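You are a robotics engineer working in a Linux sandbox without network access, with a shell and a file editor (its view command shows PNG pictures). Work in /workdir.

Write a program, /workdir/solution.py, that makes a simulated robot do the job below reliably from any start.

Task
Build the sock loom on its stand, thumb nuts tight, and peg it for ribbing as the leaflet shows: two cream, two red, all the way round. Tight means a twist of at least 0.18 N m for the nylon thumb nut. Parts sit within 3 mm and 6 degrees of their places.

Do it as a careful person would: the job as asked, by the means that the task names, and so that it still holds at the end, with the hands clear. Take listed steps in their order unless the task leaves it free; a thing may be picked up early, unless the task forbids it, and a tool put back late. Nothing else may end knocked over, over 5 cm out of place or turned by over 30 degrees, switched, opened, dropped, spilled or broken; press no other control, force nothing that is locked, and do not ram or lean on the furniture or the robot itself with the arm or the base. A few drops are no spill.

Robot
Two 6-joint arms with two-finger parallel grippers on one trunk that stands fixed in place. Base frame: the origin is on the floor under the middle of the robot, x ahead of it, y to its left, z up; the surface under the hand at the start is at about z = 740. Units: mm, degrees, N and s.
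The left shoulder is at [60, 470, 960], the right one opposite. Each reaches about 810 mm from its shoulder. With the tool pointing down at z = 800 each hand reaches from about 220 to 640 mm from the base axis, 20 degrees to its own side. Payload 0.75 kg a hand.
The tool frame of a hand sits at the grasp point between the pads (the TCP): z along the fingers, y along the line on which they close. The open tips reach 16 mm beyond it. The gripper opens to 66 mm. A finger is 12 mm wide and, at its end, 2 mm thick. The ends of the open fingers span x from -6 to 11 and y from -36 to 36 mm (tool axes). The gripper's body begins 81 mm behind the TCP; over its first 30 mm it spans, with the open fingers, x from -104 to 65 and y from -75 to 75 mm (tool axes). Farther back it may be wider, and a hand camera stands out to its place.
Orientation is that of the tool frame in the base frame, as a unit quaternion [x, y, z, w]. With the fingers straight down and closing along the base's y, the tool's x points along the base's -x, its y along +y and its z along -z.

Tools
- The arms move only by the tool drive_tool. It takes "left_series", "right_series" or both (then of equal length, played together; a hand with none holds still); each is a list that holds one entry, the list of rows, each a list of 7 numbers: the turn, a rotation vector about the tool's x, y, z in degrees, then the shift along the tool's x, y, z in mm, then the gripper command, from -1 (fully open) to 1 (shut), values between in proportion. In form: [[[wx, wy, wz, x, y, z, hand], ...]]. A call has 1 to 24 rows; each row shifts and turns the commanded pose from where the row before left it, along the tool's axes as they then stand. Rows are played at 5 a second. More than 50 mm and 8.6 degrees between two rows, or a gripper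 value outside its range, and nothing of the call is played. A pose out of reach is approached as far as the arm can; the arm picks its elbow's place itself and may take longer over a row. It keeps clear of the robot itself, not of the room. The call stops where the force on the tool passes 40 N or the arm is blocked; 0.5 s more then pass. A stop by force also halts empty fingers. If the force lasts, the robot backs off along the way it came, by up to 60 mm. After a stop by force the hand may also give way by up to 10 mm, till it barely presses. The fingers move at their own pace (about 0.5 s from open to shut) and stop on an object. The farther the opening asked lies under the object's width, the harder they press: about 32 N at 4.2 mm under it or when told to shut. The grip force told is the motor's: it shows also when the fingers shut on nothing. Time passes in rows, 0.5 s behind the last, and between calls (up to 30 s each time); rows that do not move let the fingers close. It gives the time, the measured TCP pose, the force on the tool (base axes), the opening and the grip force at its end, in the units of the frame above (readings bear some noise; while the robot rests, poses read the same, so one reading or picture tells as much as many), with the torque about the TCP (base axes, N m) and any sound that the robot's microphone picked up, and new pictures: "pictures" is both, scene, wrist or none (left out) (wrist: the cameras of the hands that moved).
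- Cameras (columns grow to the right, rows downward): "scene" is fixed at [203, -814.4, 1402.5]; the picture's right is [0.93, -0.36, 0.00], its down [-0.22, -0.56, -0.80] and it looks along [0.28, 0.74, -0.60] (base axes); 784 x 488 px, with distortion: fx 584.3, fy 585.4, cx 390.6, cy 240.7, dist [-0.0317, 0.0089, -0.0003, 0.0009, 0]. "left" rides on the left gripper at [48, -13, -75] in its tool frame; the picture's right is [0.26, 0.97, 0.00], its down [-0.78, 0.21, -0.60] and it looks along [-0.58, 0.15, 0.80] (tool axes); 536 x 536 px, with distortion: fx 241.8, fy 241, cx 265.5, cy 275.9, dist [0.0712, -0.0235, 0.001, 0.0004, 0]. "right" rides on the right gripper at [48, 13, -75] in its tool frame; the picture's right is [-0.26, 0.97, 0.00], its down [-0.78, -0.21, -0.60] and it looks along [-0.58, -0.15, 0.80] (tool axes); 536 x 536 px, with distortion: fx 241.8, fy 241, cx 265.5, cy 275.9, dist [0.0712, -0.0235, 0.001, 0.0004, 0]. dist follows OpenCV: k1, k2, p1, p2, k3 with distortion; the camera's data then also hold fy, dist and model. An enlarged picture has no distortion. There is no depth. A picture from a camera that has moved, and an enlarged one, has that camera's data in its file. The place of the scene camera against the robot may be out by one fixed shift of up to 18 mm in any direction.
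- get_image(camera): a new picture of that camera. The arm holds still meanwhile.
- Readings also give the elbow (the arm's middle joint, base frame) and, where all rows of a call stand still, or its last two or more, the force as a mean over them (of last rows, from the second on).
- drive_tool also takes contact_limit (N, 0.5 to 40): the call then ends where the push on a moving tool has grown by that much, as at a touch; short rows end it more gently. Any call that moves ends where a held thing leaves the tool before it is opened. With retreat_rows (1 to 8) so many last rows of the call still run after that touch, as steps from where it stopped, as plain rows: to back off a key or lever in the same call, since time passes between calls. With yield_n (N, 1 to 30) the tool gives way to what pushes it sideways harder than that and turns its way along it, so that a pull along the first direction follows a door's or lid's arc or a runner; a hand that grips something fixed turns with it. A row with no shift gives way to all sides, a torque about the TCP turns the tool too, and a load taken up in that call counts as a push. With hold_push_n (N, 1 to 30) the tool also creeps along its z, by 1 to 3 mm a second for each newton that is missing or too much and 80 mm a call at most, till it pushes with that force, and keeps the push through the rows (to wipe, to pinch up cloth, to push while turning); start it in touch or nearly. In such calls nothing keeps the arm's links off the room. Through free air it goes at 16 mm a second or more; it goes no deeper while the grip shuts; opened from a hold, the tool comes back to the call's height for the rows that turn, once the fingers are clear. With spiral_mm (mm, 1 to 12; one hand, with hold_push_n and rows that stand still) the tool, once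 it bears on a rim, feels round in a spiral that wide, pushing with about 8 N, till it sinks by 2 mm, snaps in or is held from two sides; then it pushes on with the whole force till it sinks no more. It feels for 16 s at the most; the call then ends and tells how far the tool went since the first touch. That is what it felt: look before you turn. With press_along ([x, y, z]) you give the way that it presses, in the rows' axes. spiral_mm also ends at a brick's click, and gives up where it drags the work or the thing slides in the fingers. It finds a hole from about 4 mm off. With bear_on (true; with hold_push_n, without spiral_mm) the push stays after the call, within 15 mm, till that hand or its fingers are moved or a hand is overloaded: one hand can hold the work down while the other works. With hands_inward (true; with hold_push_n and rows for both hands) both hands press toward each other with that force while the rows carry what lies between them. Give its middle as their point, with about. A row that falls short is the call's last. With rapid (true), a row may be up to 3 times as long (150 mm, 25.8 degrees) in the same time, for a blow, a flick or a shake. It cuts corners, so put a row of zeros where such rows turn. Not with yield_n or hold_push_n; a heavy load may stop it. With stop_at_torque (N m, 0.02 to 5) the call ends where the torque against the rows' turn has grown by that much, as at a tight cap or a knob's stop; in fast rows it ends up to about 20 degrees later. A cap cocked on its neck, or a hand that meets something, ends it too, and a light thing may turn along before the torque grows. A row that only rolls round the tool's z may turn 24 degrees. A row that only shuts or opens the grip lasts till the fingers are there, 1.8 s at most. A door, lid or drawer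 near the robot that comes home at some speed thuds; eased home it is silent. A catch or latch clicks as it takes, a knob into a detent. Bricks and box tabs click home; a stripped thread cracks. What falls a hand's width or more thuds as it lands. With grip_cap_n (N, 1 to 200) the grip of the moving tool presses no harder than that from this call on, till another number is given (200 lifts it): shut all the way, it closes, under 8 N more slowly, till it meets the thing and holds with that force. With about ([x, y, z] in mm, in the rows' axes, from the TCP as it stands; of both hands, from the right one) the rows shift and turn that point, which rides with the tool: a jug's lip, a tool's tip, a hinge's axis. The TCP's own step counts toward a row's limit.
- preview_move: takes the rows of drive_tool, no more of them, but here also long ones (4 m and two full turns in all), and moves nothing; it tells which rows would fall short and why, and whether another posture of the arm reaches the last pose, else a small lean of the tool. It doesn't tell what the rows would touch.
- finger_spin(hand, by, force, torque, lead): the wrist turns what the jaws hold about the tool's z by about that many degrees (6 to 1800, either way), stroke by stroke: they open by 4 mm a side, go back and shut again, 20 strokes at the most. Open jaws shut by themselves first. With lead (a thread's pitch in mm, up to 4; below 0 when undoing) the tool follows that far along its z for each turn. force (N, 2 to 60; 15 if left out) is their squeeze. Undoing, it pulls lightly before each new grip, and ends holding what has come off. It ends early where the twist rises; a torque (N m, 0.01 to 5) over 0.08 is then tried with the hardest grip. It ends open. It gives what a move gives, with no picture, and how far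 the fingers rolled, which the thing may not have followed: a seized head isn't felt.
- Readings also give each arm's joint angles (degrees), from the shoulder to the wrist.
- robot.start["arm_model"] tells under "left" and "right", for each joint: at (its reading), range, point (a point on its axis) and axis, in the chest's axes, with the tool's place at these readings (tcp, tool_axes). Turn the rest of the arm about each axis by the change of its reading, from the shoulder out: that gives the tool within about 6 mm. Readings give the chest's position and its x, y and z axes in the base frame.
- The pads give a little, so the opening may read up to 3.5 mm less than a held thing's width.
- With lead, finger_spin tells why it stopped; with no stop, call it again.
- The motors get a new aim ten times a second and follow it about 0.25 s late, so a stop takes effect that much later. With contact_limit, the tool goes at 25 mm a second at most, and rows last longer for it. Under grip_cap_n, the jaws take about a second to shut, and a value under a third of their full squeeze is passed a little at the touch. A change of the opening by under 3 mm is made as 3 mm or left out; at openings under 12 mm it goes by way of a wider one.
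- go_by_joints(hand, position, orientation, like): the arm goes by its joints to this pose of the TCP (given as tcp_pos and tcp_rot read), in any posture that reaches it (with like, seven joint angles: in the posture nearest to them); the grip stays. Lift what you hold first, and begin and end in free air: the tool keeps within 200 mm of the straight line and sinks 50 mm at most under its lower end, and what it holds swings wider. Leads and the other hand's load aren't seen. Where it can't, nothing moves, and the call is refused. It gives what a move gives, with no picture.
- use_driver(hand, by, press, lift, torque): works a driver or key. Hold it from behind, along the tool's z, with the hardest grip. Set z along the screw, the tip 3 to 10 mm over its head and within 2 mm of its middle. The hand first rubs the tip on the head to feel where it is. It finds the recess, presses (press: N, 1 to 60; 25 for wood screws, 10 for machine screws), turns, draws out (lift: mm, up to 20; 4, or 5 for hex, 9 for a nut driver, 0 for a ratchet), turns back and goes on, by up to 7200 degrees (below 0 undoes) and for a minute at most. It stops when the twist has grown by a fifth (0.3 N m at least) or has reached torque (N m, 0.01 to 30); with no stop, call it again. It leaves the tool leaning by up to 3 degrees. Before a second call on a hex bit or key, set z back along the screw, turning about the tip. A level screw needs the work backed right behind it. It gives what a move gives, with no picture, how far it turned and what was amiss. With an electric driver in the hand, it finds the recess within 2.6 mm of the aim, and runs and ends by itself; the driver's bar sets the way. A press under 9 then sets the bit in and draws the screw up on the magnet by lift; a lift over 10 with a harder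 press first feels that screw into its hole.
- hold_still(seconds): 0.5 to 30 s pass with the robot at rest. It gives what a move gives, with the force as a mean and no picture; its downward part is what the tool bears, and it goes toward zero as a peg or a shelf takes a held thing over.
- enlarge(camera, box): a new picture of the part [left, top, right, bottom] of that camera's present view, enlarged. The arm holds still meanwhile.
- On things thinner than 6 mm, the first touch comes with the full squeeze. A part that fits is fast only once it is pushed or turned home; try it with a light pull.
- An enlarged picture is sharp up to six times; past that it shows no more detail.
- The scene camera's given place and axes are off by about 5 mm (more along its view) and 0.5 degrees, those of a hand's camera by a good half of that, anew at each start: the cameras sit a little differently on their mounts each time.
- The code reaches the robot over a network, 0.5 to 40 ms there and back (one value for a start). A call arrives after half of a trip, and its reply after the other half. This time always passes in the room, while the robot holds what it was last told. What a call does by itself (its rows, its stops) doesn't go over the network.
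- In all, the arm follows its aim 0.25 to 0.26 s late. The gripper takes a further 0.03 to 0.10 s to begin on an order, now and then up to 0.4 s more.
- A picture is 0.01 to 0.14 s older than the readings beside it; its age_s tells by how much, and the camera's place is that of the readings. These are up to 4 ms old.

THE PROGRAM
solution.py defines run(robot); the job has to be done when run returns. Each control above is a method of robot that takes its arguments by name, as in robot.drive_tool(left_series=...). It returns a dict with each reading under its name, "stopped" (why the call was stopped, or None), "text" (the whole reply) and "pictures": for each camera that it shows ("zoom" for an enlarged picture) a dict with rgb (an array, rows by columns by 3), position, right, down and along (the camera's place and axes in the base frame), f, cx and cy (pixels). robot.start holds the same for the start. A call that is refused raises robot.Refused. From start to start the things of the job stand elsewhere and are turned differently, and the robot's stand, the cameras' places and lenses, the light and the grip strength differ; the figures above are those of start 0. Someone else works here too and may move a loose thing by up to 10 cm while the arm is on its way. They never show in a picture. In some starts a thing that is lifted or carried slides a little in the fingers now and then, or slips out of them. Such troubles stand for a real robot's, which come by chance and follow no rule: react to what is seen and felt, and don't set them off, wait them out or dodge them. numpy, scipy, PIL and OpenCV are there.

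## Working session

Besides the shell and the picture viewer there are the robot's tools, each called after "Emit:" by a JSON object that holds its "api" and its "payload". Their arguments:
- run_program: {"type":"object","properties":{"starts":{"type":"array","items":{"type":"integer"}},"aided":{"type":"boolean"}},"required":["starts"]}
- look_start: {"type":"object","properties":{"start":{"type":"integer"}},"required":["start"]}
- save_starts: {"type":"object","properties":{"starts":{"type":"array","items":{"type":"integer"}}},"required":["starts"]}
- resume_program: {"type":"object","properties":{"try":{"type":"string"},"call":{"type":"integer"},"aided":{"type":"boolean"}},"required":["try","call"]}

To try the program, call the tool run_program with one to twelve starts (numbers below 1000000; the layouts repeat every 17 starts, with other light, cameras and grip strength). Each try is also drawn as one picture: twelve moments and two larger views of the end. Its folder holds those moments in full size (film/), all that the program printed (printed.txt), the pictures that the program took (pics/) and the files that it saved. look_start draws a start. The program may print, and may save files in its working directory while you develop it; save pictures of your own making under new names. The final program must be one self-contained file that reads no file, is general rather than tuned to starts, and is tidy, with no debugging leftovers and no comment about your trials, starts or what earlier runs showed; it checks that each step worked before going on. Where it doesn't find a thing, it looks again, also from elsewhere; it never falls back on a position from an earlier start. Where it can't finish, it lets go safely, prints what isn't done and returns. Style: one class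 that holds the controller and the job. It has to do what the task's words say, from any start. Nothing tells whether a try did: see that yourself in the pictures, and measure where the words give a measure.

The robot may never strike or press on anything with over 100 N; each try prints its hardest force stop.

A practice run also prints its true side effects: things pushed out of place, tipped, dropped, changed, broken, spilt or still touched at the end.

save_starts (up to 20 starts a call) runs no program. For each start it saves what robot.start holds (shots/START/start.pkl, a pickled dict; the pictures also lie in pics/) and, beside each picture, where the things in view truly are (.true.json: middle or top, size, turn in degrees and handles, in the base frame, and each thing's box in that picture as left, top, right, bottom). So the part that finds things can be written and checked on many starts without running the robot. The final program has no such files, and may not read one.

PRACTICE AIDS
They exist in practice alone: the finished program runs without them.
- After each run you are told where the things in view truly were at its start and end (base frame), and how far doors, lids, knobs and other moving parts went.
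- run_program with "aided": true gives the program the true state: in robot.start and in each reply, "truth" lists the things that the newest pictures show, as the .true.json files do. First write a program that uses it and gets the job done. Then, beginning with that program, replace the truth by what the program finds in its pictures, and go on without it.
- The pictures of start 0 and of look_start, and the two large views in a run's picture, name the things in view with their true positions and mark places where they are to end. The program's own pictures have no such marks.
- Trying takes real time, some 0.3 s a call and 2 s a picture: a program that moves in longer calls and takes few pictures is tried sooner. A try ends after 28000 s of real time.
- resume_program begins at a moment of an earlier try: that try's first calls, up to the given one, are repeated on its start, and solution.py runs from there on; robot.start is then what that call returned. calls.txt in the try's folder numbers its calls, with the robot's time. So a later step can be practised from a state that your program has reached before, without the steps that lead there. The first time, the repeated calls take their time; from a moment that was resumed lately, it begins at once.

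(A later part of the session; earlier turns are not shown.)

```bash
cd /workdir; cat src/k_class.py
```

```text
# ---------------------------------------------------------------- the robot and the job

OPEN = 66.0
PITCH = 1.0
RUNNING_TWIST, MOST_RUNNING_TWIST = 0.11, 0.2
SNUG_TWIST, TIGHT_TWIST = 0.14, 0.28
MOST_MOVES, MOST_TROUBLES = 70, 14
SAG = np.array([0, -1.3, -0.5, 0, 0, 0])
FRICTION = np.array([0.28, 0.75, 0.35, 0.1, 0.1, 0.15])
WHOLE_VIEW, TOP_HALVES = (70, 0, 466, 396), ((0, 0, 290, 290), (246, 0, 536, 290))
CALIBRATION_LOOKS = ((0, 20, 0, 340), (0, 20, 70, 290), (50, 30, 0, 280), (0, 40, 0, 320),
                     (-50, 30, 0, 280), (0, 20, -70, 290), (0, 15, 0, 190))
SURVEY_LOOKS = ((-130, 400, 0), (-20, 400, 5), (80, 400, 15), (170, 400, 25),
                (170, 130, 25), (80, 130, 15), (-20, 130, 5), (-130, 130, 0))


class Trouble(Exception):
    """A step did not work."""


def make_seat(shape, place, hosts=(), colour=None):
    """A part's place in the loom, in the stand's frame; once filled it stands for that part."""
    return SimpleNamespace(shape=shape, place=place, hosts=hosts, colour=colour, pose=None, play=np.zeros(2),
                           in_loom=True, filled=False, turned=0, tight=False)


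def leaflet_steps():
    """The seats of each step: bars, rails, nuts, cream pegs, red pegs."""
    bars = {y: make_seat(BAR, shift(0, 70 * y, 18) @ turn(2, -90 * y)) for y in (1, -1)}
    rails = {x: make_seat(RAIL, shift(36 * x, 0, 28), list(bars.values())) for x in (1, -1)}
    nuts = [make_seat(NUT, shift(36 * x, 76 * y, 48), [bars[y]], "pale") for x in rails for y in bars]
    pegs = [[make_seat(PEG, shift(36 * x, along * y, 34), [rails[x]], colour) for x in rails for along in (12, 36)]
            + [make_seat(PEG, shift(12 * x, -58 * y, 33), [bars[-y]], colour) for x in rails]
            for colour, y in (("pale", 1), ("red", -1))]
    return [list(bars.values()), list(rails.values()), nuts, *pegs]


class LoomBuilder:
    def __init__(self, robot):
        self.robot = robot
        self.mishaps = (Trouble, robot.Refused, ValueError, cv2.error)
        self.readings = robot.start
        self.aim = {hand: read_pose(robot.start, hand) for hand in SIDE}
        self.stated_mount = {hand: inv(self.aim[hand]) @ camera_pose(robot.start["pictures"][hand]) for hand in SIDE}
        self.lens = {hand: [robot.start["pictures"][hand][key] for key in ("f", "cx", "cy")] for hand in SIDE}
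        self.mount = dict(self.stated_mount)
        self.offset = {hand: np.zeros(6) for hand in SIDE}
        self.sag = {hand: SAG for hand in SIDE}
        self.opening = {hand: OPEN for hand in SIDE}
        self.mat_tint = {hand: np.zeros(2, np.float32) for hand in SIDE}
        self.wood_warmth = 0.33
        self.adrift, self.parked, self.busy = set(SIDE), set(), "left"
        self.stand, self.holder, self.held = make_part(STAND, None), None, None
        self.steps = leaflet_steps()
        self.loose, self.sightings = [], []
        self.ground = np.full((MAP_AREA[3] - MAP_AREA[2], MAP_AREA[1] - MAP_AREA[0]), MAT, np.float32)
        self.area, self.surveys = None, 0

    # ------------------------------------------------------------ what is where

    def seats(self):
        return [seat for step in self.steps for seat in step]

    def loom(self):
        """The stand and the parts that are in place on it."""
        return [self.stand] + [seat for seat in self.seats() if seat.filled]

    def things(self, but=()):
        """All parts that are known to lie on the table."""
        return [part for part in self.loom() + [self.holder] + self.loose
                if part is not None and part.pose is not None and not any(part is other for other in but)]

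    def place_loom(self, pose):
        """Takes the stand to be at this pose, and lays out the seats on it, each off by the play of its hosts."""
        self.stand.pose = pose
        for seat in self.seats():
            if seat.hosts and not (seat.filled and seat.shape is RAIL):
                seat.play = np.mean([host.play for host in seat.hosts], 0)
            seat.pose = pose @ shift(*seat.play) @ seat.place

    # ------------------------------------------------------------ moving

    def joints(self, hand):
        """The true joint angles."""
        return read_joints(self.readings, hand) + self.offset[hand]

    def tool(self, hand):
        """The true pose of the tool."""
        return forward(hand, self.joints(hand))[0]

    def aimed(self, hand):
        """The true joint angles that the motors aim at."""
        return backward(hand, self.aim[hand]) + self.offset[hand]

    def play(self, hand, path, **options):
        """Aims the motors at the joint angles of the path, a row for each step."""
        rows, last, stops = [], self.aim[hand], np.array([self.aimed(hand), *path]) - self.offset[hand]
        if not np.isfinite(stops).all():
            raise Trouble("a pose is out of reach")
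        for a, b in zip(stops, stops[1:]):
            step = change_between(last, forward(hand, b)[0])
            count = 1 + int(max(np.linalg.norm(step[:3]) / 46, np.linalg.norm(step[3:]) / 8))
            for pose in forward(hand, np.linspace(a, b, count + 1)[1:])[0]:
                step = change_between(np.eye(4), inv(last) @ pose)
                rows.append(([*step[3:].tolist(), *step[:3].tolist(), 1 - self.opening[hand] / 33], pose))
                last = pose
        self.parked.discard(hand)
        self.busy = hand
        for first in range(0, len(rows), 24):
            batch = rows[first:first + 24]
            self.readings = self.robot.drive_tool(**{hand + "_series": [[row for row, _ in batch]]}, **options)
            self.aim[hand] = batch[-1][1]
            if self.readings["stopped"]:
                self.aim[hand] = read_pose(self.readings, hand)
                self.adrift.add(hand)
                raise Trouble(self.readings["stopped"])

    def follow(self, hand, path, learn=0.7):
        """Takes the joints along the path, allowing for their sag and friction, and learns the sag anew."""
        way, aims = np.zeros(6), []
        for before, q in zip([self.joints(hand), *path], path):
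            way = np.where(abs(q - before) > 0.1 / len(path), np.sign(q - before), way)
            aims.append(q + self.sag[hand] + FRICTION * way)
        self.play(hand, aims)
        sag = self.sag[hand] + learn * np.array([1, 1, 1, 0.5, 0.5, 0.5]) * (path[-1] - self.joints(hand))
        self.sag[hand] = np.clip(sag, SAG - 2, SAG + 2)

    def slide(self, hand, pose, pace=8.0, learn=0.7):
        """Moves the tool straight to the pose, at up to pace mm a row."""
        start = self.tool(hand)
        change = change_between(start, pose)
        count = int(np.ceil(max(np.linalg.norm(change[:3]) / pace, np.linalg.norm(change[3:]) / 5))) + 1
        stride = np.minimum(np.arange(count)[::-1] + 1, 2)
        self.follow(hand, backward(hand, np.array([nudged(start, change * done)
                                                   for done in np.cumsum(stride) / stride.sum()])), learn)

    def anchor(self, hand):
        """Gives the motors an aim outright, since the sum of many rows strays from what it should be."""
        self.sag[hand], self.aim[hand] = SAG, forward(hand, self.joints(hand) + SAG - self.offset[hand])[0]
        self.readings = self.robot.go_by_joints(
            hand=hand, position=self.aim[hand][:3, 3].tolist(), like=list(self.readings[hand + "_joint angles"]),
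            orientation=Rotation.from_matrix(self.aim[hand][:3, :3]).as_quat().tolist())
        self.adrift.remove(hand)

    def clearance(self, hand):
        """A test of whether the gripper and what it holds are well clear of everything at given poses."""
        points = gripper_points(self.readings[hand + "_width"])
        if self.held:
            points = np.vstack([points, carried(self.held.pose, lattice(*self.held.shape.boxes[0]))])
        heights = cv2.dilate(height_map(self.ground, self.things()), np.ones((25, 25)))
        return lambda poses: headroom(heights, carried(poses, points)).min() > 15

    def travel(self, hand, goal):
        """Moves by the joints to those angles, high enough to clear everything, with the other arm out of the way."""
        if not np.isfinite(goal).all():
            raise Trouble("a pose is out of reach")
        if hand in self.adrift:
            self.anchor(hand)
        start, clear = self.joints(hand), self.clearance(hand)
        for lift in range(0, 31, 2):
            ends = np.array([start, goal]) - [0, lift, 0, 0, 0, 0]
            if clear(forward(hand, np.linspace(*ends, 40))[0]):
                break
        else:
            raise Trouble("there is no free way")
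        fine = np.vstack([np.linspace(a, b, 20, endpoint=False) for a, b in zip([start, *ends], [*ends, goal])] + [goal])
        poses = forward(hand, fine)[0]
        steps = change_between(poses[:-1], poses[1:])
        rows = [np.linalg.norm(steps[:, :3], axis=1) / np.repeat([20, 32 if self.held else 42, 20], 20),
                np.linalg.norm(steps[:, 3:], axis=1) / 7, abs(np.diff(fine[:, :3], axis=0)).max(1) / 6]
        done = np.r_[0, np.cumsum(np.max(rows, 0) + 1e-9)]
        stride = np.r_[1, [2] * int(done[-1]), 1, 0.5, 0]
        marks = np.cumsum(stride) / stride.sum() * done[-1]
        self.follow(hand, np.transpose([np.interp(marks, done, joint) for joint in fine.T]))

    def park(self, hand):
        if hand not in self.parked:
            side = SIDE[hand]
            self.travel(hand, backward(hand, shift(330, -470 * side, 1010) @ turn(2, 10 * side) @ DOWN))
            self.parked.add(hand)

    def reach(self, hand, pose):
        """Brings the tool to the pose, after parking the other arm."""
        self.park("left" if hand == "right" else "right")
        self.travel(hand, backward(hand, pose))

    def set_opening(self, hand, opening):
        if opening != self.opening[hand]:
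            self.opening[hand] = opening
            self.play(hand, [self.aimed(hand)])

    def rise(self, hand, height=HOVER):
        """Lifts the tool straight up, as far as the arm reaches."""
        for lift in np.linspace(height, 0, 7):
            pose = shift(z=lift) @ self.tool(hand)
            if backward(hand, pose)[2] > 16:
                return self.slide(hand, pose, 10, 0.3)

    # ------------------------------------------------------------ looking

    def look(self, hand, box):
        picture = self.robot.enlarge(camera=hand, box=[int(edge) for edge in box])["pictures"]["zoom"]
        tool = self.tool(hand)
        view = make_view(picture, tool @ self.mount[hand], tool, self.readings[hand + "_width"])
        return altered(view, hand=hand, motors=read_joints(self.readings, hand),
                       mat_tint=self.mat_tint[hand], wood_warmth=self.wood_warmth)

    def look_at(self, hand, parts, margin):
        """A view of the parts and that many mm around them."""
        f, *centre = self.lens[hand]
        points = np.vstack([carried(part.pose, lattice(*(part.shape.boxes[0] + [[-margin, -margin, 0], [margin, margin, 0]]), 300))
                            for part in parts])
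        pixels = project(SimpleNamespace(camera=self.tool(hand) @ self.mount[hand], f=f, centre=centre), points)[0]
        low, high = np.clip([pixels.min(0) - 8, pixels.max(0) + 8], 0, 536)
        size = max(*(high - low), 120)
        corner = np.clip((low + high - size) / 2, 0, 536 - size)
        return self.look(hand, [*corner, *(corner + size)])

    def face(self, hand, spot, bearing, tilt, roll, distance, low=11):
        """Brings the camera to that distance from the spot, which it then sees clear of the fingers."""
        for more in range(0, 40, 3):
            pose = (shift(*spot) @ turn(2, bearing) @ turn(1, -tilt - more) @ DOWN @ turn(2, roll)
                    @ shift(*(turn(1, -low)[:3, 2] * -distance - self.mount[hand][:3, 3])))
            if np.isfinite(posture_cost(hand, pose)):
                self.reach(hand, pose)
                return True
        return False

    def find_stand(self, view, area):
        """The stand's pose in a view whose camera may be some degrees off, or None."""
        plain, doubt, fits = against_mat(view), [20, 20, 10, 3, 3, 5], []
        for pose, _ in wooden_candidates(STAND, [plain], area, MAT, 5, step=4, headings=np.arange(-45, 46, 3.0)):
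            pose = fit(STAND, pose, [plain], doubt, reaches=(25, 20, 15, 10, 6, 3)).pose
            fits.append(fit(STAND, pose, [view], doubt, reaches=(2.5, 2, 1.5, 1, 1)))
        best = max(fits, key=lambda result: result.share * (result.count > 250))
        return best.pose if best.share > 0.75 and best.count > 250 else None

    def calibrate(self):
        """Finds the stand and, from views of it, the errors of the joints and the cameras, and the mat's tint."""
        for hand, side in SIDE.items():
            for x, y in ((435, 20), (500, 20), (370, 20), (435, 150), (435, -110)) * 2:
                self.face(hand, (x, y, MAT), 0, 5, -15 * side, 400)
                place = self.find_stand(self.look(hand, (0, 0, 536, 536)), (200, 700, -300, 340))
                if place is not None:
                    break
            else:
                raise Trouble("the stand is not to be seen")
            x, y, _ = place[:3, 3]
            self.stand.pose = shift(x, y, MAT) @ turn(2, heading(place))
            outward, tints = np.degrees(np.arctan2(y - SHOULDER[hand][1], x - SHOULDER[hand][0])), []
            for swing, tilt, roll, distance in CALIBRATION_LOOKS:
                if self.face(hand, (x, y, MAT + 20), outward + swing, tilt, roll, distance):
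                    view = self.look(hand, WHOLE_VIEW)
                    pose = self.find_stand(view, (x - 200, x + 200, y - 220, y + 220))
                    if pose is not None:
                        self.note_sighting(view, self.stand, pose)
                        tints.append(view.mat_tint + tints_at(view, carried(pose, frame(112, -130, 130, 0)[:, :3])))
            if len(tints) < 3:
                raise Trouble("the stand is seen too seldom")
            self.mat_tint[hand] = np.median(np.vstack(tints), axis=0)
        self.adjust([self.stand])

    def learn_table(self):
        """Maps the table, sharpens the calibration on the wooden parts, and takes stock."""
        views, level = self.survey_views(), self.stand.pose[2, 3]
        ground, area = ground_map(views, level)
        wood = [self.stand]
        for shape, count in ((RAIL, 2), (BAR, 2), (HOLDER, 1)):
            wood += find_wooden(shape, count, views, area, level, wood)
        warmth = [tints_at(view, carried(part.pose, [(8, y, part.shape.level) for y in (-68, -56, -20, 0, 20, 56, 68)])) @ [1, -1]
                  for view in views for part in wood[1:] if part.shape is not HOLDER]
        self.wood_warmth = np.median(np.concatenate([[self.wood_warmth], *warmth]))
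        self.loose = wood[1:]
        for view, part in product(views, wood):
            self.note_sighting(view, part, part.pose)
        self.adjust(wood)
        self.sightings = []
        for view in views:
            view.camera = forward(view.hand, view.motors + self.offset[view.hand])[0] @ self.mount[view.hand]
            view.wood_warmth = self.wood_warmth
        self.ground, self.area = ground_map(views, self.stand.pose[2, 3])
        self.take_stock(views)

    def note_sighting(self, view, part, start):
        """Keeps a part's pose as one picture tells it, with the weight that this deserves."""
        seen = fit(part.shape, start, [view], [5, 5, 5, 2, 2, 2], self.things(but=[part]), (3, 2, 1, 1))
        if seen.share > 0.75 and seen.count > 100:
            spread = 4 * inv(seen.information + 1e-3 * np.eye(6)) + np.diag(np.repeat([0.35, 0.08], 3) ** 2)
            self.sightings.append(SimpleNamespace(hand=view.hand, motors=view.motors, part=part,
                                                  pose=inv(view.camera) @ seen.pose,
                                                  weight=np.linalg.cholesky(inv(spread)).T))

    def adjust(self, parts):
        """Finds the joints' offsets, the cameras' mounts and the parts' places that suit all sightings."""
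        doubt = np.r_[[1.5, 1.5, 1.5, 3, 2, 5, 3, 3, 3, 0.4, 0.4, 0.4] * 2, [50, 50, 0.5, 10] * len(parts)]

        def unpack(x):
            arms = {hand: (x[12 * i:][:6], nudged(self.stated_mount[hand], x[12 * i + 6:][:6]))
                    for i, hand in enumerate(SIDE)}
            return arms, [shift(dx, dy, MAT + dz) @ shift(*part.pose[:2, 3]) @ turn(2, heading(part.pose) + spin)
                          for part, (dx, dy, dz, spin) in zip(parts, x[24:].reshape(-1, 4))]

        def misses(x):
            arms, poses = unpack(x)
            found = [x / doubt]
            for hand, (offset, mount) in arms.items():
                seen = [s for s in self.sightings if s.hand == hand]
                told = forward(hand, np.array([s.motors for s in seen]) + offset)[0] @ mount @ [s.pose for s in seen]
                truly = np.array([poses[[id(part) for part in parts].index(id(s.part))] for s in seen])
                found.append(([s.weight for s in seen] @ change_between(truly, told)[..., None]).ravel())
            return np.concatenate(found)

        x = least_squares(misses, np.zeros(len(doubt)), loss="soft_l1").x
        arms, poses = unpack(least_squares(misses, x, loss="cauchy", f_scale=2).x)
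        for hand, (offset, mount) in arms.items():
            self.offset[hand], self.mount[hand] = offset, mount
        for part, pose in zip(parts, poses):
            part.pose = pose

    def survey_views(self):
        """Pictures of the whole table, taken from other places each time."""
        x, y, _ = self.stand.pose[:3, 3]
        further, wider = ((0, 0), (30, 70), (-40, -50))[self.surveys % 3]
        self.surveys += 1
        views = []
        for (hand, side), (ahead, aside, tilt) in product(SIDE.items(), SURVEY_LOOKS):
            if self.face(hand, (x + ahead + further, y - side * (aside + wider), MAT), 0, tilt, -15 * side, 330, low=2):
                views += [self.look(hand, box) for box in TOP_HALVES]
        return views

    def loom_wood(self):
        """The wooden parts of the loom, and the same joined into one."""
        wood = [part for part in self.loom() if part.shape.profile is None]
        return wood, make_part(joined(wood), self.stand.pose)

    def find_loom(self, views):
        """Finds the loom again, even if it has been moved."""
        whole, doubt = self.loom_wood()[1], (5, 5, 2, 0.3, 0.3, 3)
        seen = locate(whole, views, [], doubt, SURVEY_SLACK)
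        if seen.share < 0.6:
            starts = wooden_candidates(STAND, views, self.area, whole.pose[2, 3], 4, 3, np.arange(-60, 61, 3.0))
            seen = best_of([seen, best_fit(whole.shape, [pose for pose, _ in starts], views, doubt, slack=SURVEY_SLACK)])
        if seen.share < 0.5:
            raise Trouble("the loom is not to be seen")
        self.place_loom(levelled(seen.pose))

    def inspect(self, seat, views, slack=0.001):
        """Sees whether a part sits in the seat, or a nut on its stud; gives the fit."""
        shape, others = seat.shape, nearby(self.things(but=[seat]), seat.pose, 250)
        starts = shift(z=(0, 3.5, 7) if shape is NUT else (0, 5, 10)) @ seat.pose
        seen = best_fit(shape, starts, views, (0.6, 0.6, 4, 2, 2, 0.01) if on_end(seat) else (2, 2, 3, 2, 2, 2), others, slack)
        marks = shape.solids[0] * ([0, 0, 1] if on_end(seat) else [1, 1, 0])
        off = carried(seen.pose, marks) - carried(seat.pose, marks)
        to_fill, to_stay = (0.55, 0.45) if on_end(seat) else (0.7, 0.55)
        screwed_down = seat.tight or (not on_end(seat) and any(other.tight for other in self.seats()))
        seat.filled = screwed_down or bool(
            seen.share > (to_stay if seat.filled else to_fill) and np.linalg.norm(off[:, :2], axis=1).max() < 5
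            and -4.5 < off[:, 2].mean() < (NUT.entry + 1.5 if shape is NUT else 3.2) and np.ptp(off[:, 2]) < 6)
        return seen

    def take_stock(self, views):
        """Finds where the loom is, which of its seats are filled, and where the loose parts are."""
        self.holder, self.loose = None, []
        self.find_loom(views)
        for step in self.steps:
            for seat in step:
                self.inspect(seat, views, SURVEY_SLACK)
            if not any(seat.filled for seat in step):
                break
        level = self.ground[cells(self.stand.pose[:3, 3])]
        self.holder = next(iter(find_wooden(HOLDER, 1, views, self.area, level, self.things())), None)
        for shape, colour in ((RAIL, None), (BAR, None), (PEG, "red"), (PEG, "pale"), (NUT, "pale")):
            count = sum(seat.shape is shape and seat.colour == colour and not seat.filled for seat in self.seats())
            if colour:
                self.loose += find_round(shape, colour, count, views, self.area, self.ground, self.things())
            else:
                self.loose += find_wooden(shape, count, views, self.area, level, self.things())

    def telling(self, view, hiding):
        """How many points of the loom's edges the view has to tie it down by, in the weakest direction."""
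        wood, whole = self.loom_wood()
        normals = visible_edges(view, whole.shape, whole.pose, hiding + nearby(self.things(but=wood), whole.pose, 250))[2]
        return np.linalg.eigvalsh(normals.T @ normals)[0]

    def misfit(self, view, part, hiding):
        """How far beside its place a wooden part of the loom shows, in the stand's x and y; NaN if it doesn't show."""
        seen = fit(part.shape, part.pose, [view], (0.5, 0.5, 0.1, 0.1, 0.1, 0.3), hiding + self.things(but=[part]), (1.5, 1, 0.7))
        return (inv(self.stand.pose) @ (seen.pose - part.pose))[:2, 3] * (1 if seen.share > 0.6 and seen.count > 25 else np.nan)

    def measure_loom(self, view, seat, hiding):
        """Brings the loom's pose and the play of its parts up to date, so that the seat is just where it shows."""
        if self.telling(view, hiding) < 55:
            return
        wood, whole = self.loom_wood()
        seen = locate(whole, [view], hiding + self.things(but=wood), (3, 3, 2, 0.5, 0.5, 1.5))
        if seen.share < 0.5:
            raise Trouble("the loom is not where it was")
        self.place_loom(seen.pose)
        misfits, remainder = [self.misfit(view, part, hiding) for part in wood], np.zeros(2)
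        for part, misfit in zip(wood[1:], misfits[1:]):
            before, part.play = part.play, np.clip(part.play + 0.4 * np.nan_to_num(misfit - misfits[0]), -1.5, 1.5)
            if any(part is host for host in seat.hosts):
                remainder += np.nan_to_num(misfit + before - part.play) / len(seat.hosts)
        pivot = shift(*seat.place[:3, 3])
        self.place_loom(levelled(seen.pose @ shift(*remainder) @ pivot) @ inv(pivot))

    def measure_held(self, hand, view):
        """Brings the held part's pose in the tool's frame up to date, from all views of it since it last slid."""
        held, view = self.held, altered(view, camera=self.mount[hand], free=view.between)
        swing = 2 if held.shape.profile is None else 6
        starts = [shift(3.5, 0, 9) @ turn(1, angle * swing) @ shift(x - 3.5, 0, z - 9) @ held.pose
                  for angle in (0, 2, -2, 4, -4) for x, z in ((0, 0), (0, 5), (4, 0), (-4, 0))]
        doubt = (2, 0.7, 2, 1, swing / 2, 1)
        seen = best_fit(held.shape, starts, [view], doubt)
        unmoved = fit(held.shape, held.pose, [view], doubt, reaches=(1.5, 1, 0.7))
        if held.views and unmoved.share > seen.share - 0.08:
            seen = unmoved
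        (before, depth), (now, _) = (project(view, carried(pose, held.shape.boxes[0])) for pose in (held.pose, seen.pose))
        if seen.share > 0.6 and (np.linalg.norm(now - before, axis=1) * depth / view.f).max() > 1.5:
            held.pose, held.views = seen.pose, []
        held.views = held.views[-3:] + [view]
        seen = fit(held.shape, held.pose, held.views, doubt, reaches=(1.5, 1, 0.7, 0.5))
        if seen.share < 0.45:
            raise Trouble(f"the {held.shape.name} is not as it should be in the fingers")
        held.pose = seen.pose
```

```bash
cd /workdir; cat src/l_job.py src/y_run.py
```

```text
    def sight(self, hand, seat):
        """Measures the held part and its seat in one picture."""
        view = self.look_at(hand, [self.carried_part(hand), seat], 30)
        self.measure_held(hand, view)
        hiding = [self.carried_part(hand)]
        if seat.in_loom:
            self.measure_loom(view, seat, hiding)
        elif seat.hosts:
            seen = locate(self.holder, [view], hiding + self.things(but=[self.holder]), (4, 4, 3, 0.5, 0.5, 2))
            if seen.share < 0.6:
                raise Trouble("the peg holder is not where it was")
            self.holder.pose, seat.pose = seen.pose, levelled(seen.pose @ seat.place)
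        return view

    def take_aim(self, hand, seat):
        """Hovers over the seat and sights it, also from aside where the held part hides too much of the loom."""
        self.reach(hand, self.over_seat(seat, HOVER))
        view, clear = self.sight(hand, seat), self.clearance(hand)

        def telling(step):
            pose = shift(*step) @ self.tool(hand)
            if any(step) and not (np.isfinite(posture_cost(hand, pose)) and clear(pose)):
                return -np.inf
            hiding = [make_part(self.held.shape, pose @ self.held.pose)]
            return self.telling(altered(view, camera=pose @ self.mount[hand]), hiding) - 0.3 * np.linalg.norm(step)

        if seat.in_loom and telling((0, 0, 0)) < 85:
            aside = max(product(range(-80, 81, 40), range(-80, 81, 40), (0, 40)), key=telling)
            self.reach(hand, shift(*aside) @ self.tool(hand))
            self.sight(hand, seat)
            self.reach(hand, self.over_seat(seat, HOVER))

    # ------------------------------------------------------------ taking and leaving

    def carried_part(self, hand):
        return make_part(self.held.shape, self.tool(hand) @ self.held.pose)

    def over_seat(self, seat, height):
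        """The tool's pose that holds the part that high over the seat."""
        return shift(z=height) @ seat.pose @ inv(self.held.pose)

    def off_seat(self, hand, seat):
        """How far beside the seat the held part is, and how high over it."""
        x, y, z = (self.carried_part(hand).pose - seat.pose)[:3, 3]
        return np.hypot(x, y), z

    def settle(self, hand, pose, within=1.5):
        """Slides to the pose, and again while the tool is still off it; gives by how much it is."""
        for _ in range(3):
            self.slide(hand, pose, 6)
            miss = np.linalg.norm((self.tool(hand) - pose)[:3, 3])
            if miss < within:
                break
        return miss

    def approach(self, move):
        """Finds the part again from close by; tells whether it still rests as the move was planned for."""
        hand, part, planned = move.hand, move.part, move.part.pose
        self.reach(hand, shift(z=HOVER) @ planned @ move.take)
        self.set_opening(hand, OPEN)
        for _ in range(2):
            view, others = self.look_at(hand, [part], 20), self.things(but=[part])
            pose, merit = recognise(part, view, others)
            red = part.shape is PEG and colour_share(make_part(PEG, pose, "red"), [view], others) > 0.5
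            if merit > 0.7 and red == (part.colour == "red"):
                part.pose, change = pose, change_between(planned, pose)
                return np.linalg.norm(change[:3]) < 6 and np.linalg.norm(change[3:]) < 8
            self.slide(hand, self.tool(hand) @ shift(15, 0, -10))
        raise Trouble(f"the {part.shape.name} is not where it was")

    def take(self, move):
        """Grips the part and lifts it."""
        hand, shape, goal = move.hand, move.part.shape, move.part.pose @ move.take
        self.opening[hand] = shape.opening
        self.slide(hand, shift(z=40) @ goal)
        if self.settle(hand, shift(z=22) @ goal, 3) > 5 or self.settle(hand, goal) > 5:
            raise Trouble(f"the fingers don't get to the {shape.name}")
        self.set_opening(hand, 0)
        if not shape.width - 6 < self.readings[hand + "_width"] < shape.width + 1.5:
            raise Trouble(f"the fingers missed the {shape.name}")
        self.loose = [part for part in self.loose if part is not move.part]
        self.held = SimpleNamespace(shape=shape, pose=inv(move.leave), grip=move.leave, origin=goal @ inv(move.leave), views=[])
        self.rise(hand)

    def lower_into(self, hand, seat):
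        """Lowers the held part into the seat; where it lands on the rim, lifts it and aims anew."""
        entry, past_rim = seat.shape.entry, seat.shape.past_rim
        for attempt in range(12):
            if attempt in (4, 8):
                self.rise(hand, HOVER - entry)
                self.take_aim(hand, seat)
            self.slide(hand, self.over_seat(seat, entry + 8))
            self.sight(hand, seat)
            aside = shift(*turn(2, 137 * attempt)[:2, 0] * (attempt % 4 > 1))
            self.settle(hand, aside @ self.over_seat(seat, entry + 4), 1.0)
            self.slide(hand, aside @ self.over_seat(seat, past_rim - 3), 3, learn=0)
            if self.start_nut(hand, seat) if seat.shape is NUT else self.push_home(hand, seat):
                return
        raise Trouble(f"the {seat.shape.name} does not go in")

    def start_nut(self, hand, seat):
        """Gives the held nut its first turn; tells whether it is on the stud."""
        self.swing(hand, shift(z=NUT.past_rim - 2.5) @ seat.pose, inv(self.held.pose), 0, 60)
        self.sight(hand, seat)
        beside, height = self.off_seat(hand, seat)
        return beside < 1.5 and height < NUT.entry

    def push_home(self, hand, seat):
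        """Pushes the held part down if it is past the rim; tells whether it is, and didn't skid off."""
        if self.off_seat(hand, seat)[1] > seat.shape.past_rim:
            return False
        for beyond in (4, 9, 16):
            self.slide(hand, self.over_seat(seat, -beyond), 5, learn=0)
            beside, height = self.off_seat(hand, seat)
            if beside > 5 and height > 6:
                return False
            if height < 1.2:
                break
        return True

    def let_go(self, hand):
        """Takes the push off what is held, opens the fingers a little and lifts them clear."""
        self.held = None
        self.adrift.add(hand)
        self.follow(hand, [self.joints(hand)], learn=0)
        if self.opening[hand] == 0:
            self.set_opening(hand, min(self.readings[hand + "_width"] + 11, OPEN))
        self.rise(hand)

    def confirm(self, hand, seat):
        """Checks that the part sits in its seat; one that sits askew counts as loose again."""
        self.set_opening(hand, OPEN)
        view = self.look_at(hand, [seat], 30)
        self.measure_loom(view, seat, [seat])
        seat.filled = True
        seen = self.inspect(seat, [view])
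        if not seat.filled:
            if seen.share < 0.75 or seat.shape is NUT:
                raise Trouble(f"the {seat.shape.name} is not in its seat")
            self.loose.append(make_part(seat.shape, seen.pose, seat.colour))

    def put(self, hand, seat):
        """Brings the held part to a seat of the loom or to a rest, and leaves it there."""
        self.take_aim(hand, seat)
        if seat.in_loom or seat.hosts:
            self.lower_into(hand, seat)
        else:
            self.slide(hand, self.over_seat(seat, 10))
            self.slide(hand, self.over_seat(seat, -2), 4, learn=0)
        seat.turned = 0
        self.let_go(hand)

    # ------------------------------------------------------------ the nuts

    def swing(self, hand, pose, hold, start, end, learn=0.0):
        """Turns the tool clockwise about a nut at that pose, from one angle to the other; gives the twist then felt."""
        angles = np.linspace(start, end, 2 + int(abs(end - start) / 7.5))[1:]
        self.follow(hand, backward(hand, pose @ turn(2, -angles) @ hold), learn)
        return self.readings[hand + "_torque"][2]

    def watch_nut(self, hand, seat, nut):
        """Finds a nut on its stud again, and with it the loom; one that is upside down counts as loose again."""
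        view, others = self.look_at(hand, [nut], 10), nearby(self.things(but=[seat]), seat.pose, 250)
        seen = locate(nut, [view], others, (3, 3, 3, 0.3, 0.3, 0))
        flipped = other_way_up(seen.pose, view, others)
        if flipped.share > max(seen.share + 0.06, 0.78):
            seat.filled = False
            self.loose.append(make_part(NUT, flipped.pose, seat.colour))
        elif seen.share < 0.6:
            raise Trouble("a nut is not on its stud")
        x, y, z = (seen.pose - seat.pose)[:3, 3]
        self.place_loom(shift(x, y) @ self.stand.pose)
        nut.pose = shift(z=np.clip(z, -2, NUT.entry)) @ seat.pose

    def tighten(self, seat):
        """Runs a nut down its stud, stroke by stroke and in ever smaller steps, till it holds against the twist."""
        cost = grip_costs(NUT, seat.pose, self.maps_without([seat]))
        lengths = stroke_lengths(cost)
        best = np.unravel_index((lengths - 6 * np.minimum(cost, 99)).argmax(), cost.shape)
        hand, hold, length = list(SIDE)[best[0]], NUT.spins[best[2]] @ NUT.grips[best[1]], lengths[best]
        if length < 30:
            raise Trouble("there is no room to turn a nut")
        self.opening[hand] = NUT.opening
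        self.reach(hand, shift(z=HOVER) @ seat.pose @ hold)
        nut = make_part(NUT, shift(z=4) @ seat.pose)
        self.slide(hand, shift(z=24) @ nut.pose @ hold)
        first, seen_at, twists, firm = seat.turned, -360, [RUNNING_TWIST] * 5, False
        while not firm:
            if seat.turned - first > 9 * 360:
                raise Trouble("a nut does not get tight")
            if seat.turned - seen_at > 250:
                self.watch_nut(hand, seat, nut)
                seen_at = seat.turned
                if not seat.filled:
                    return self.let_go(hand)
            self.settle(hand, nut.pose @ hold)
            self.set_opening(hand, 0)
            if abs(self.readings[hand + "_width"] - NUT.width + 1) > 3.5:
                raise Trouble("the fingers missed a nut")
            angle = 0
            while angle < length and not firm:
                running = min(np.median(twists), MOST_RUNNING_TWIST)
                step = min(6 if max(twists[-2:]) - running > SNUG_TWIST else 22, length - angle)
                nut.pose = shift(z=-PITCH * step / 360) @ nut.pose
                twists.append(self.swing(hand, nut.pose, hold, angle, angle + step))
                angle, seat.turned = angle + step, seat.turned + step
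                firm = twists[-1] - running > TIGHT_TWIST and twists[-2] - running > SNUG_TWIST
            self.set_opening(hand, NUT.opening)
            if not firm:
                self.swing(hand, nut.pose, hold, angle, 0, learn=0.5)
        if seat.turned < 4 * 360 and nut.pose[2, 3] - seat.pose[2, 3] > 3:
            raise Trouble("a nut jams before it is down")
        seat.tight = True
        self.let_go(hand)
        self.confirm(hand, seat)

    # ------------------------------------------------------------ the job

    def maps_without(self, parts):
        return swollen(height_map(self.ground, self.things(but=parts)))

    def rests(self, shape):
        """Free places where a part can be put down to be gripped anew."""
        x, y, z = self.stand.pose[:3, 3]
        spots = [(x - 128, aside) for aside in range(-160, 161, 40)]
        spots += [(x + ahead, y + aside) for ahead in (-60, 20) for aside in (-200, 200)]
        ways = [turn(2, angle) @ getattr(shape, "lying", np.eye(4)) for angle in range(0, 360, 45)]
        poses = [shift(*spot, z) @ way for spot in spots for way in ways + [np.eye(4)] * (shape is NUT)]
        heights = height_map(self.ground, self.things())
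        uneven = cv2.morphologyEx(heights, cv2.MORPH_GRADIENT, disc(9)) + abs(heights - z) > 4
        free = [SimpleNamespace(shape=shape, pose=pose, in_loom=False, hosts=[], cost=4 * (lean(pose) > 45))
                for pose in poses if not uneven[cells(carried(pose, lattice(*shape.boxes[0])))].any()]
        if shape is PEG and self.holder:
            holes = [shift(x, y, HOLDER.level - TENON) for x, y, _ in HOLDER.holes]
            free += [SimpleNamespace(shape=PEG, place=place, pose=levelled(self.holder.pose @ place), in_loom=False,
                                     hosts=[self.holder], cost=2)
                     for place in holes if not nearby(self.loose, self.holder.pose @ place, 18)]
        return free

    def choose(self, seats):
        """The first move toward filling one of the seats, the farthest first."""
        shape, colour = seats[0].shape, seats[0].colour
        parts = [part for part in self.loose if part.shape is shape and part.colour == colour]
        if not parts:
            raise Trouble(f"no {shape.name} is to be seen")
        for seat in sorted(seats, key=lambda seat: -seat.place[0, 3]):
            move = first_move(nearby(parts, seat.pose, 12) or parts, seat, self.rests(shape), self.maps_without)
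            if np.isfinite(move.cost):
                return move
        raise Trouble(f"no {shape.name} can be brought to its seat")

    def work(self):
        """Does the next piece of the job, in the leaflet's order; tells whether there was one."""
        for step in self.steps:
            slack = [seat for seat in step if seat.shape is NUT and seat.filled and not seat.tight]
            empty = [seat for seat in step if not seat.filled]
            if slack:
                self.tighten(slack[0])
            elif empty:
                move = self.choose(empty)
                if self.approach(move):
                    self.take(move)
                    self.put(move.hand, move.seat)
                    if move.seat.in_loom:
                        self.confirm(move.hand, move.seat)
                    else:
                        self.loose.append(make_part(move.part.shape, move.seat.pose, move.part.colour))
            if slack or empty:
                return True
        return False

    def back_off(self):
        """Puts back what is still held, and lifts the hand clear."""
        hand = self.busy
        if self.held and self.held.origin is not None and self.readings[hand + "_width"] > 3:
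            origin, self.held.origin = self.held.origin, None
            pose = origin @ inv(self.held.pose)
            if not np.isfinite(posture_cost(hand, shift(z=[0, HOVER]) @ pose)).all():
                pose = origin @ self.held.grip
            self.rise(hand)
            self.reach(hand, shift(z=HOVER) @ pose)
            self.slide(hand, pose, 6, learn=0)
        self.let_go(hand)

    def undone(self):
        """What the job still lacks, in words."""
        lacks = [f"a {'red ' * (seat.colour == 'red')}{seat.shape.name} is not {'tight' if seat.filled else 'in place'}"
                 for seat in self.seats() if not seat.filled or (seat.shape is NUT and not seat.tight)]
        return [f"{lack} ({lacks.count(lack)}x)" for lack in dict.fromkeys(lacks)]

    def build(self):
        """Works till a last look over the table finds nothing left to do; after trouble it takes stock anew."""
        moves, troubles, troubled = 0, 0, False
        while moves < MOST_MOVES and troubles < MOST_TROUBLES:
            try:
                if troubled:
                    self.back_off()
                    troubled = False
                if self.area is None:
                    self.calibrate()
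                    self.learn_table()
                else:
                    self.take_stock(self.survey_views())
                if not self.undone():
                    break
                while moves < MOST_MOVES and self.work():
                    moves += 1
            except self.mishaps as trouble:
                print("Trouble:", trouble)
                troubles, troubled = troubles + 1, True
        self.withdraw(troubled)
        print("Not done: " + "; ".join(self.undone()) if self.undone() else "The loom is built and pegged.")

    def withdraw(self, troubled):
        """Lets go and takes both hands out of the way, as far as that can be done."""
        for action in [self.back_off] * troubled + [lambda: self.park(self.busy), *(partial(self.park, hand) for hand in SIDE)]:
            try:
                action()
            except self.mishaps as trouble:
                print("Trouble:", trouble)


def run(robot):
    LoomBuilder(robot).build()
```

```bash
cd /workdir; cat dev/k2.py; echo ------; cat dev/k3.py; echo -----; cat dev/m.py; cat dev/mk.sh; cat src/z_dev.py; nproc
```

```text
exec(open('/workdir/dev/fake.py').read())
exec(open('/workdir/dev/k1.py').read().split('\n',1)[1].split("if __name__")[0])
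def scatter(b,rng):
    s=b.stand.pose[:2,3]; b.loose=[]
    def drop(shape,col,box,nominal=None,pn=0,lying=0.):
        for k in range(2000):
            if k==0 and nominal is not None and rng.random()<pn: xy,a=s+nominal,0
            else: xy,a=s+[rng.uniform(*box[:2]),rng.uniform(*box[2:])],rng.uniform(0,360)
            way=np.eye(4)
            if rng.random()<lying: way=shape.lying if shape is PEG or rng.random()<.6 else NUT_FLIPPED
            p=make_part(shape,shift(*xy)@turn(2,a)@way,col)
            h=b.ground[cells(np.vstack([carried(p.pose,q) for q in shape.solids]))]
            if np.ptp(h)>1 or h.max()>MAT+3 or (shape.profile is None and h.max()<MAT-4): continue
            if np.linalg.norm(xy-SHOULDER['left' if xy[1]>0 else 'right'][:2])>685: continue
            p.pose=shift(z=h.max())@p.pose
            if all(gap(p,q)>15 and not overlap(p,[q]) and not overlap(q,[p]) for q in nearby(b.things(),p.pose,260)): b.loose.append(p); return
        raise SystemExit('full')
    for x in (80,140): drop(RAIL,None,(55,190,-445,-160),[x,-275],.7)
    for y in (190,275): drop(BAR,None,(-155,160,47,325),[20,y],.15)
    for k in range(4): drop(NUT,'pale',(-145,235,340,450),lying=.05)
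    for k in range(12): drop(PEG,('pale','red')[k%2],(-70,200,-465,-143),lying=.05)
def plan(b):
    out=[]
    for step in b.steps:
        while empty:=[s for s in step if not s.filled]:
            try: m=b.choose(empty)
            except Trouble as e: return out+[('FAIL',str(e),[(p.pose[:3,3].round().tolist(),round(lean(p.pose)),round(heading(p.pose))) for p in b.loose if p.shape is empty[0].shape and p.colour==empty[0].colour])]
            if m.cost>60: out.append((m.part.shape.name,m.part.pose[:3,3].round().tolist(),round(lean(m.part.pose)),round(m.cost)))
            b.loose=[p for p in b.loose if p is not m.part]
            if m.seat.in_loom: m.seat.filled=True
            else: b.loose.append(make_part(m.part.shape,m.seat.pose,m.part.colour))
            if len(out)>8: return out+['LOOP']
    return out
if __name__=='__main__':
  for seed in range(int(sys.argv[1]),int(sys.argv[2])):
    run=RUNS[seed%17]; b=builder(run+'/ck86.pkl'); scatter(b,np.random.default_rng(seed)); print(seed,b.stand.pose[:2,3].round(),plan(b),flush=True)
------
exec(open('/workdir/dev/k2.py').read().split("if __name__=='__main__':\n  for")[0])
ims=[]
for seed in (2,13,14,31,46,47,63):
    b=builder(RUNS[seed%17]+'/ck86.pkl'); scatter(b,np.random.default_rng(seed)); r=plan(b)
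    step=[s for s in b.steps if not all(x.filled for x in s)][0]; shape=step[0].shape; p=[p for p in b.loose if p.shape is shape][0]
    small=[q for q in b.loose if q.shape.profile is not None]
    c=[grip_costs(shape,p.pose,m).min().round(1) for m in (b.maps_without([p]),b.maps_without([p]+small),swollen(b.ground*0))]
    one=[(q.pose[:2,3].round().tolist(),c1.round(1)) for q in nearby(small,p.pose,260) for c1 in [grip_costs(shape,p.pose,b.maps_without([p,q])).min()] if np.isfinite(c1)]
    print(seed,p.pose[:2,3].round(),round(heading(p.pose)),c,one)
    H=height_map(b.ground,b.things()); r,c=cells(p.pose[:3,3]); ims.append(cv2.applyColorMap(np.uint8(np.clip((H[r-220:r+180,c-280:c+120]-738)*2.5,0,255)),cv2.COLORMAP_JET))
mont(ims,4,scale=.75,labels=[2,13,14,31,46,47,63])
-----
import sys,glob,pickle,json,time; sys.path.insert(0,'/workdir/dev')
open('/workdir/out/all.py','w').write(''.join(open(_f).read() for _f in sorted(glob.glob('/workdir/src/[a-y]_*.py')))); exec(compile(open('/workdir/out/all.py').read(),'/workdir/out/all.py','exec'))
from mont import mont
np.set_printoptions(precision=2,suppress=True,linewidth=170)
def overlay(view,items,others=(),sc=1,im=None):
    if im is None: im=cv2.resize(view.rgb[:,:,::-1],None,fx=sc,fy=sc,interpolation=cv2.INTER_CUBIC)
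    for shape,pose,*col in items:
        for p in visible_edges(view,shape,pose,others)[1]:
            cv2.circle(im,tuple(int(a) for a in np.round(((p+.5)*sc-.5)*8)),6,col[0] if col else (0,255,255),-1,cv2.LINE_AA,3)
    return im
def undist(p):
    K=np.array([[p['f'],0,p['cx']],[0,p['fy'],p['cy']],[0,0,1]]); N=K.copy(); N[1,1]=p['f']
    return dict(p,rgb=cv2.undistort(p['rgb'],K,np.array(p['dist'],float),None,N))
def load(path):
    D=SimpleNamespace(**pickle.load(open(f'/workdir/runs/{path}/dump.pkl','rb')))
    for v in D.views: v.outlines_only=False; v.likeness={}; v.tone=cv2.GaussianBlur(v.rgb.astype(np.float32)+25,(0,0),0.8)
    return D
def alltruth(D):
    out={}
    for l in D.log:
        for t in l['res'].get('truth') or []: out[(t['name'],tuple(t['centre']))]=t
    return list(out.values())
def load2(s):
    D=load(f'009_start{s}')
    for v in D.views: v.camera=forward(v.hand,v.motors+D.offset[v.hand])[0]@D.mount[v.hand]
    T=alltruth(D); A=[];B=[]
    for t in T:
        if t['name'] in('loom rail','loom cross bar'):
            p=min(D.parts[2:],key=lambda p:np.linalg.norm(p.pose[:2,3]-t['centre'][:2])); A.append(t['centre'][:2]);B.append(p.pose[:2,3])
    M=cv2.estimateAffinePartial2D(np.array(A,'f4'),np.array(B,'f4'),method=cv2.LMEDS)[0]
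    for t in T: t['xy']=M@np.r_[t['centre'][:2],1]
    D.T=T; D.V=D.views[D.nsurvey:]
    for h in SIDE:
        M=np.vstack([sample(tint(v.rgb),px)[0][sample(v.free,px,0)[0]>0] for v in D.views[:D.nsurvey] if v.hand==h for px in [project(v,carried(D.stand.pose,frame(112,-130,130,0)[:,:3]))[0][None]]])
        for v in D.views:
            if v.hand==h: v.mat_tint=np.median(M,0)
    for p,sh in zip(D.parts,(STAND,HOLDER,RAIL,RAIL,BAR,BAR)): p.shape=sh; p.colour=None
    return D
import io,zlib
SHAPES={s.name:s for s in (STAND,BAR,RAIL,HOLDER,PEG,NUT)}
class Pk(pickle.Pickler):
    def persistent_id(s,o): return o.name if any(o is v for v in SHAPES.values()) else None
class Un(pickle.Unpickler):
    def persistent_load(s,n): return SHAPES[n]
def wake(v,D=None):
    if not hasattr(v,'tool'):
        v.tool=forward(v.hand,v.motors+D.offset[v.hand])[0]; v.width=[l for l in D.log if l['n']==v.n-1][0]['res'][v.hand+'_width']
    w=make_view(dict(rgb=cv2.imdecode(v.png,-1),f=v.f,cx=v.centre[0],cy=v.centre[1]),v.camera,v.tool,v.width)
    return SimpleNamespace(**(vars(v)|vars(w)))
def load3(path,name='dump.pkl'):
    D=SimpleNamespace(**Un(io.BytesIO(zlib.decompress(open(f'/workdir/runs/{path}/{name}','rb').read()))).load())
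    D.view=lambda n: wake([v for v in D.views if v.n==n][0],D)
    return D
def showfits(D,ns,cols=3,scale=.6):
    ims=[]
    for n in ns:
        v=D.view(n); im=v.rgb[:,:,::-1].copy()
        for f in D.fits:
            if f[0]==n: overlay(v if f[6] is None else altered(v,free=v.between),[(f[1],f[3],(0,255,255) if f[6] is None else (255,128,0))],f[4],im=im)
        ims.append(im)
    mont(ims,cols,scale=scale,labels=ns)
def builder(path):
    b=LoomBuilder.__new__(LoomBuilder); vars(b).update(Un(io.BytesIO(zlib.decompress(open('/workdir/runs/'+path,'rb').read()))).load()); return b
#!/bin/sh
cd /workdir; cat src/[a-y]_*.py src/z_dev.py "$@" > solution.py; python3 -c "import ast;ast.parse(open('/workdir/solution.py').read())"


import pickle, time, base64, zlib, traceback, io
np.set_printoptions(precision=2,suppress=True,linewidth=170)
class Spy:
    def __init__(s,robot,n=0): s._r=robot; s.start=robot.start; s.Refused=robot.Refused; s.log=[]; s.n=n
    def __getattr__(s,name):
        f=getattr(s._r,name)
        def g(**k):
            t=time.time()
            try: r=f(**k)
            finally: s.n+=1; e=SPENT.setdefault(name,[0,0]); e[0]+=1; e[1]+=time.time()-t
            s.log.append(dict(n=s.n,name=name,res={a:b for a,b in r.items() if a not in('pictures','text')}))
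            more=[l for l in r.get('text','').split('\n') if any(w in l.lower() for w in('sound','thud','click','crack','heard'))]
            if more: say(s.n,'SOUND',more)
            return r
        return g
SPENT={}
LOG=open('log.txt','w')
def say(*a): print(*a,file=LOG,flush=True)
SHAPES={s.name:s for s in (STAND,BAR,RAIL,HOLDER,PEG,NUT)}
class Pk(pickle.Pickler):
    def persistent_id(s,o): return o.name if any(o is v for v in SHAPES.values()) else None
class Un(pickle.Unpickler):
    def persistent_load(s,n): return SHAPES[n]
def pdump(o):
    f=io.BytesIO(); Pk(f).dump(o); return f.getvalue()
def pload(b): return Un(io.BytesIO(b)).load()
FITS=[]
_best_fit=best_fit
def best_fit(shape,starts,views,doubt,others=(),slack=0.001,toll=0.0):
    r=_best_fit(shape,starts,views,doubt,others,slack,toll); ch=change_between(starts[0],r.pose); held=views[0].free is views[0].between
    say(f'    fit {"held " if held else ""}{shape.name} v{views[0].n}{"+"*(len(views)>1)} {r.share:.2f}/{r.count}',np.round(ch,1))
    T=views[0].toolpose if held else np.eye(4)
    if len(views)==1: FITS.append((views[0].n,shape,T@starts[0],T@r.pose,[make_part(o.shape,o.pose) for o in others],doubt,held or None))
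    return r
_Trouble=Trouble
class Trouble(_Trouble):
    seen=[]
    def __init__(s,m):
        s.seen.append(m)
        if s.seen.count(m)>4 or len(s.seen)>10: say('TROUBLE',m,'< too often'); raise RuntimeError('too often')
        super().__init__(m); say('TROUBLE',m,'<',' < '.join(f.name for f in traceback.extract_stack()[-2:-9:-1]))
def pp(p): return f'{p.shape.name[:4]}{"R" if p.colour=="red" else ""}({p.pose[0,3]:.0f},{p.pose[1,3]:.0f},{p.pose[2,3]:.0f})'+(f'L{lean(p.pose):.0f}' if lean(p.pose)>5 else '')
class Dev(LoomBuilder):
    def __init__(s,robot,state=None,n=0):
        if state is None: super().__init__(Spy(robot))
        else:
            super().__init__(SimpleNamespace(Refused=robot.Refused,start=dict(robot.start,pictures={h:dict(position=[0,0,0],right=[1,0,0],down=[0,1,0],along=[0,0,1],f=1,cx=1,cy=1) for h in SIDE})))
            st=pload(zlib.decompress(base64.b85decode(state))); vars(s).update(st)
            s.robot=Spy(robot,st.get('ncall',n)); s.readings=robot.start
        s.views=[]; s.trace=[]; s.quiet=False
    def look(s,hand,box):
        v=super().look(hand,box); v.truth=s.robot.log[-1]['res'].get('truth'); v.n=s.robot.n; v.toolpose=s.tool(hand)
        s.views.append(SimpleNamespace(**{k:a for k,a in vars(v).items() if k not in('tone','likeness','rgb','free','between')},tool=s.tool(hand),width=s.readings[hand+'_width'],
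            png=cv2.imencode('.jpg',v.rgb,[cv2.IMWRITE_JPEG_QUALITY,96,cv2.IMWRITE_JPEG_SAMPLING_FACTOR,cv2.IMWRITE_JPEG_SAMPLING_FACTOR_444])[1])); return v
    def play(s,hand,path,**o):
        try: super().play(hand,path,**o)
        except _Trouble as e: say('STOP',s.robot.n,s.readings.get('text','')[-300:].replace('\n',' | ')); raise
        r=s.readings; s.trace.append((s.robot.n,hand,s.aimed(hand),s.joints(hand),r[hand+'_wrist_force'],r[hand+'_torque'],s.sag[hand]))
    def slide(s,h,pose,*a,**k):
        super().slide(h,pose,*a,**k)
        if not s.quiet: s.tell(h,'slide',pose)
    def anchor(s,h):
        a=s.aim[h]; super().anchor(h); say('  anchor',s.robot.n,h,np.round(s.joints(h)-s.aimed(h),1),s.readings['stopped'])
    def take_aim(s,h,seat):
        n=s.robot.n; super().take_aim(h,seat); say('    aimed',s.robot.n-n)
    def tell(s,h,tag,target=None):
        r=s.readings
        say(f'  {s.robot.n} {tag} z={s.tool(h)[2,3]:.1f} F',np.round(r[h+'_wrist_force']),'w',r[h+'_width'],'' if target is None else np.round(change_between(target,s.tool(h)),1))
    def choose(s,seats):
        m=super().choose(seats)
        say(f'MOVE n={s.robot.n} t={s.readings["time"]:.0f}',pp(m.part),'->','seat' if m.seat.in_loom else 'rest',m.seat.pose[:3,3].round(),m.hand,round(m.cost,1),'tilt',round(180-lean(m.part.pose@m.take)),round(180-lean(m.seat.pose@m.leave)),'grip',m.take[:3,3].round()); return m
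    def off_seat(s,h,seat):
        r=super().off_seat(h,seat); say('    off',np.round(r,1)); return r
    def measure_held(s,h,v):
        p=s.held.pose; super().measure_held(h,v); say('    held',len(s.held.views),np.round(change_between(p,s.held.pose),1))
    def swing(s,h,pose,hold,a,b,learn=0.0):
        t=super().swing(h,pose,hold,a,b,learn)
        if s.quiet and b>a: s.tw.append(round(t*100))
        elif s.quiet: say(f'  {s.robot.n} stroke z={pose[2,3]-s.nutz:.1f}',*s.tw); s.tw=[]
        return t
    def tighten(s,seat):
        say(f'TIGHTEN n={s.robot.n} t={s.readings["time"]:.0f}',seat.pose[:3,3].round()); s.quiet=True; s.tw=[]; s.nutz=seat.pose[2,3]
        try: super().tighten(seat)
        finally: s.quiet=False; say('  LAST',s.busy,*s.tw)
    def confirm(s,h,seat):
        super().confirm(h,seat); say('  CONFIRM',seat.filled)
    def adjust(s,parts):
        super().adjust(parts); say('ADJUST',len(s.sightings),s.offset,pp(s.stand))
    def take_stock(s,views):
        t=time.time(); super().take_stock(views)
        say(f'STOCK n={s.robot.n} t={s.readings["time"]:.0f} cpu={time.time()-t:.0f}',' '.join(''.join('T' if x.tight else 'x' if x.filled else '.' for x in st) for st in s.steps),pp(s.stand),round(heading(s.stand.pose),1),s.holder and pp(s.holder),len(s.loose),*map(pp,s.loose))
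    def work(s):
        s.checkpoint(); return super().work()
    def state(s): return {k:a for k,a in vars(s).items() if k not in('robot','views','trace','readings','mishaps')}|dict(ncall=s.robot.n)
    def checkpoint(s):
        open(f'ck{s.robot.n}.pkl','wb').write(zlib.compress(pdump(s.state())))
    def dump(s,name='dump.pkl'):
        s.held=None
        open(name,'wb').write(zlib.compress(pdump(s.state()|dict(log=s.robot.log,views=s.views,trace=s.trace,fits=FITS,readings={k:v for k,v in s.readings.items() if k!='pictures'})),1))
def run(robot):
    b=Dev(robot,globals().get('STATE')); t=time.time()
    try: b.build()
    except Exception: say('CRASH',traceback.format_exc()); print('CRASH')
    finally: say(f'END n={b.robot.n} t={b.readings["time"]:.0f} real={time.time()-t:.0f} cpu={time.process_time():.0f}',{k:np.round(v).tolist() for k,v in SPENT.items()},b.undone()); b.dump()
2
```

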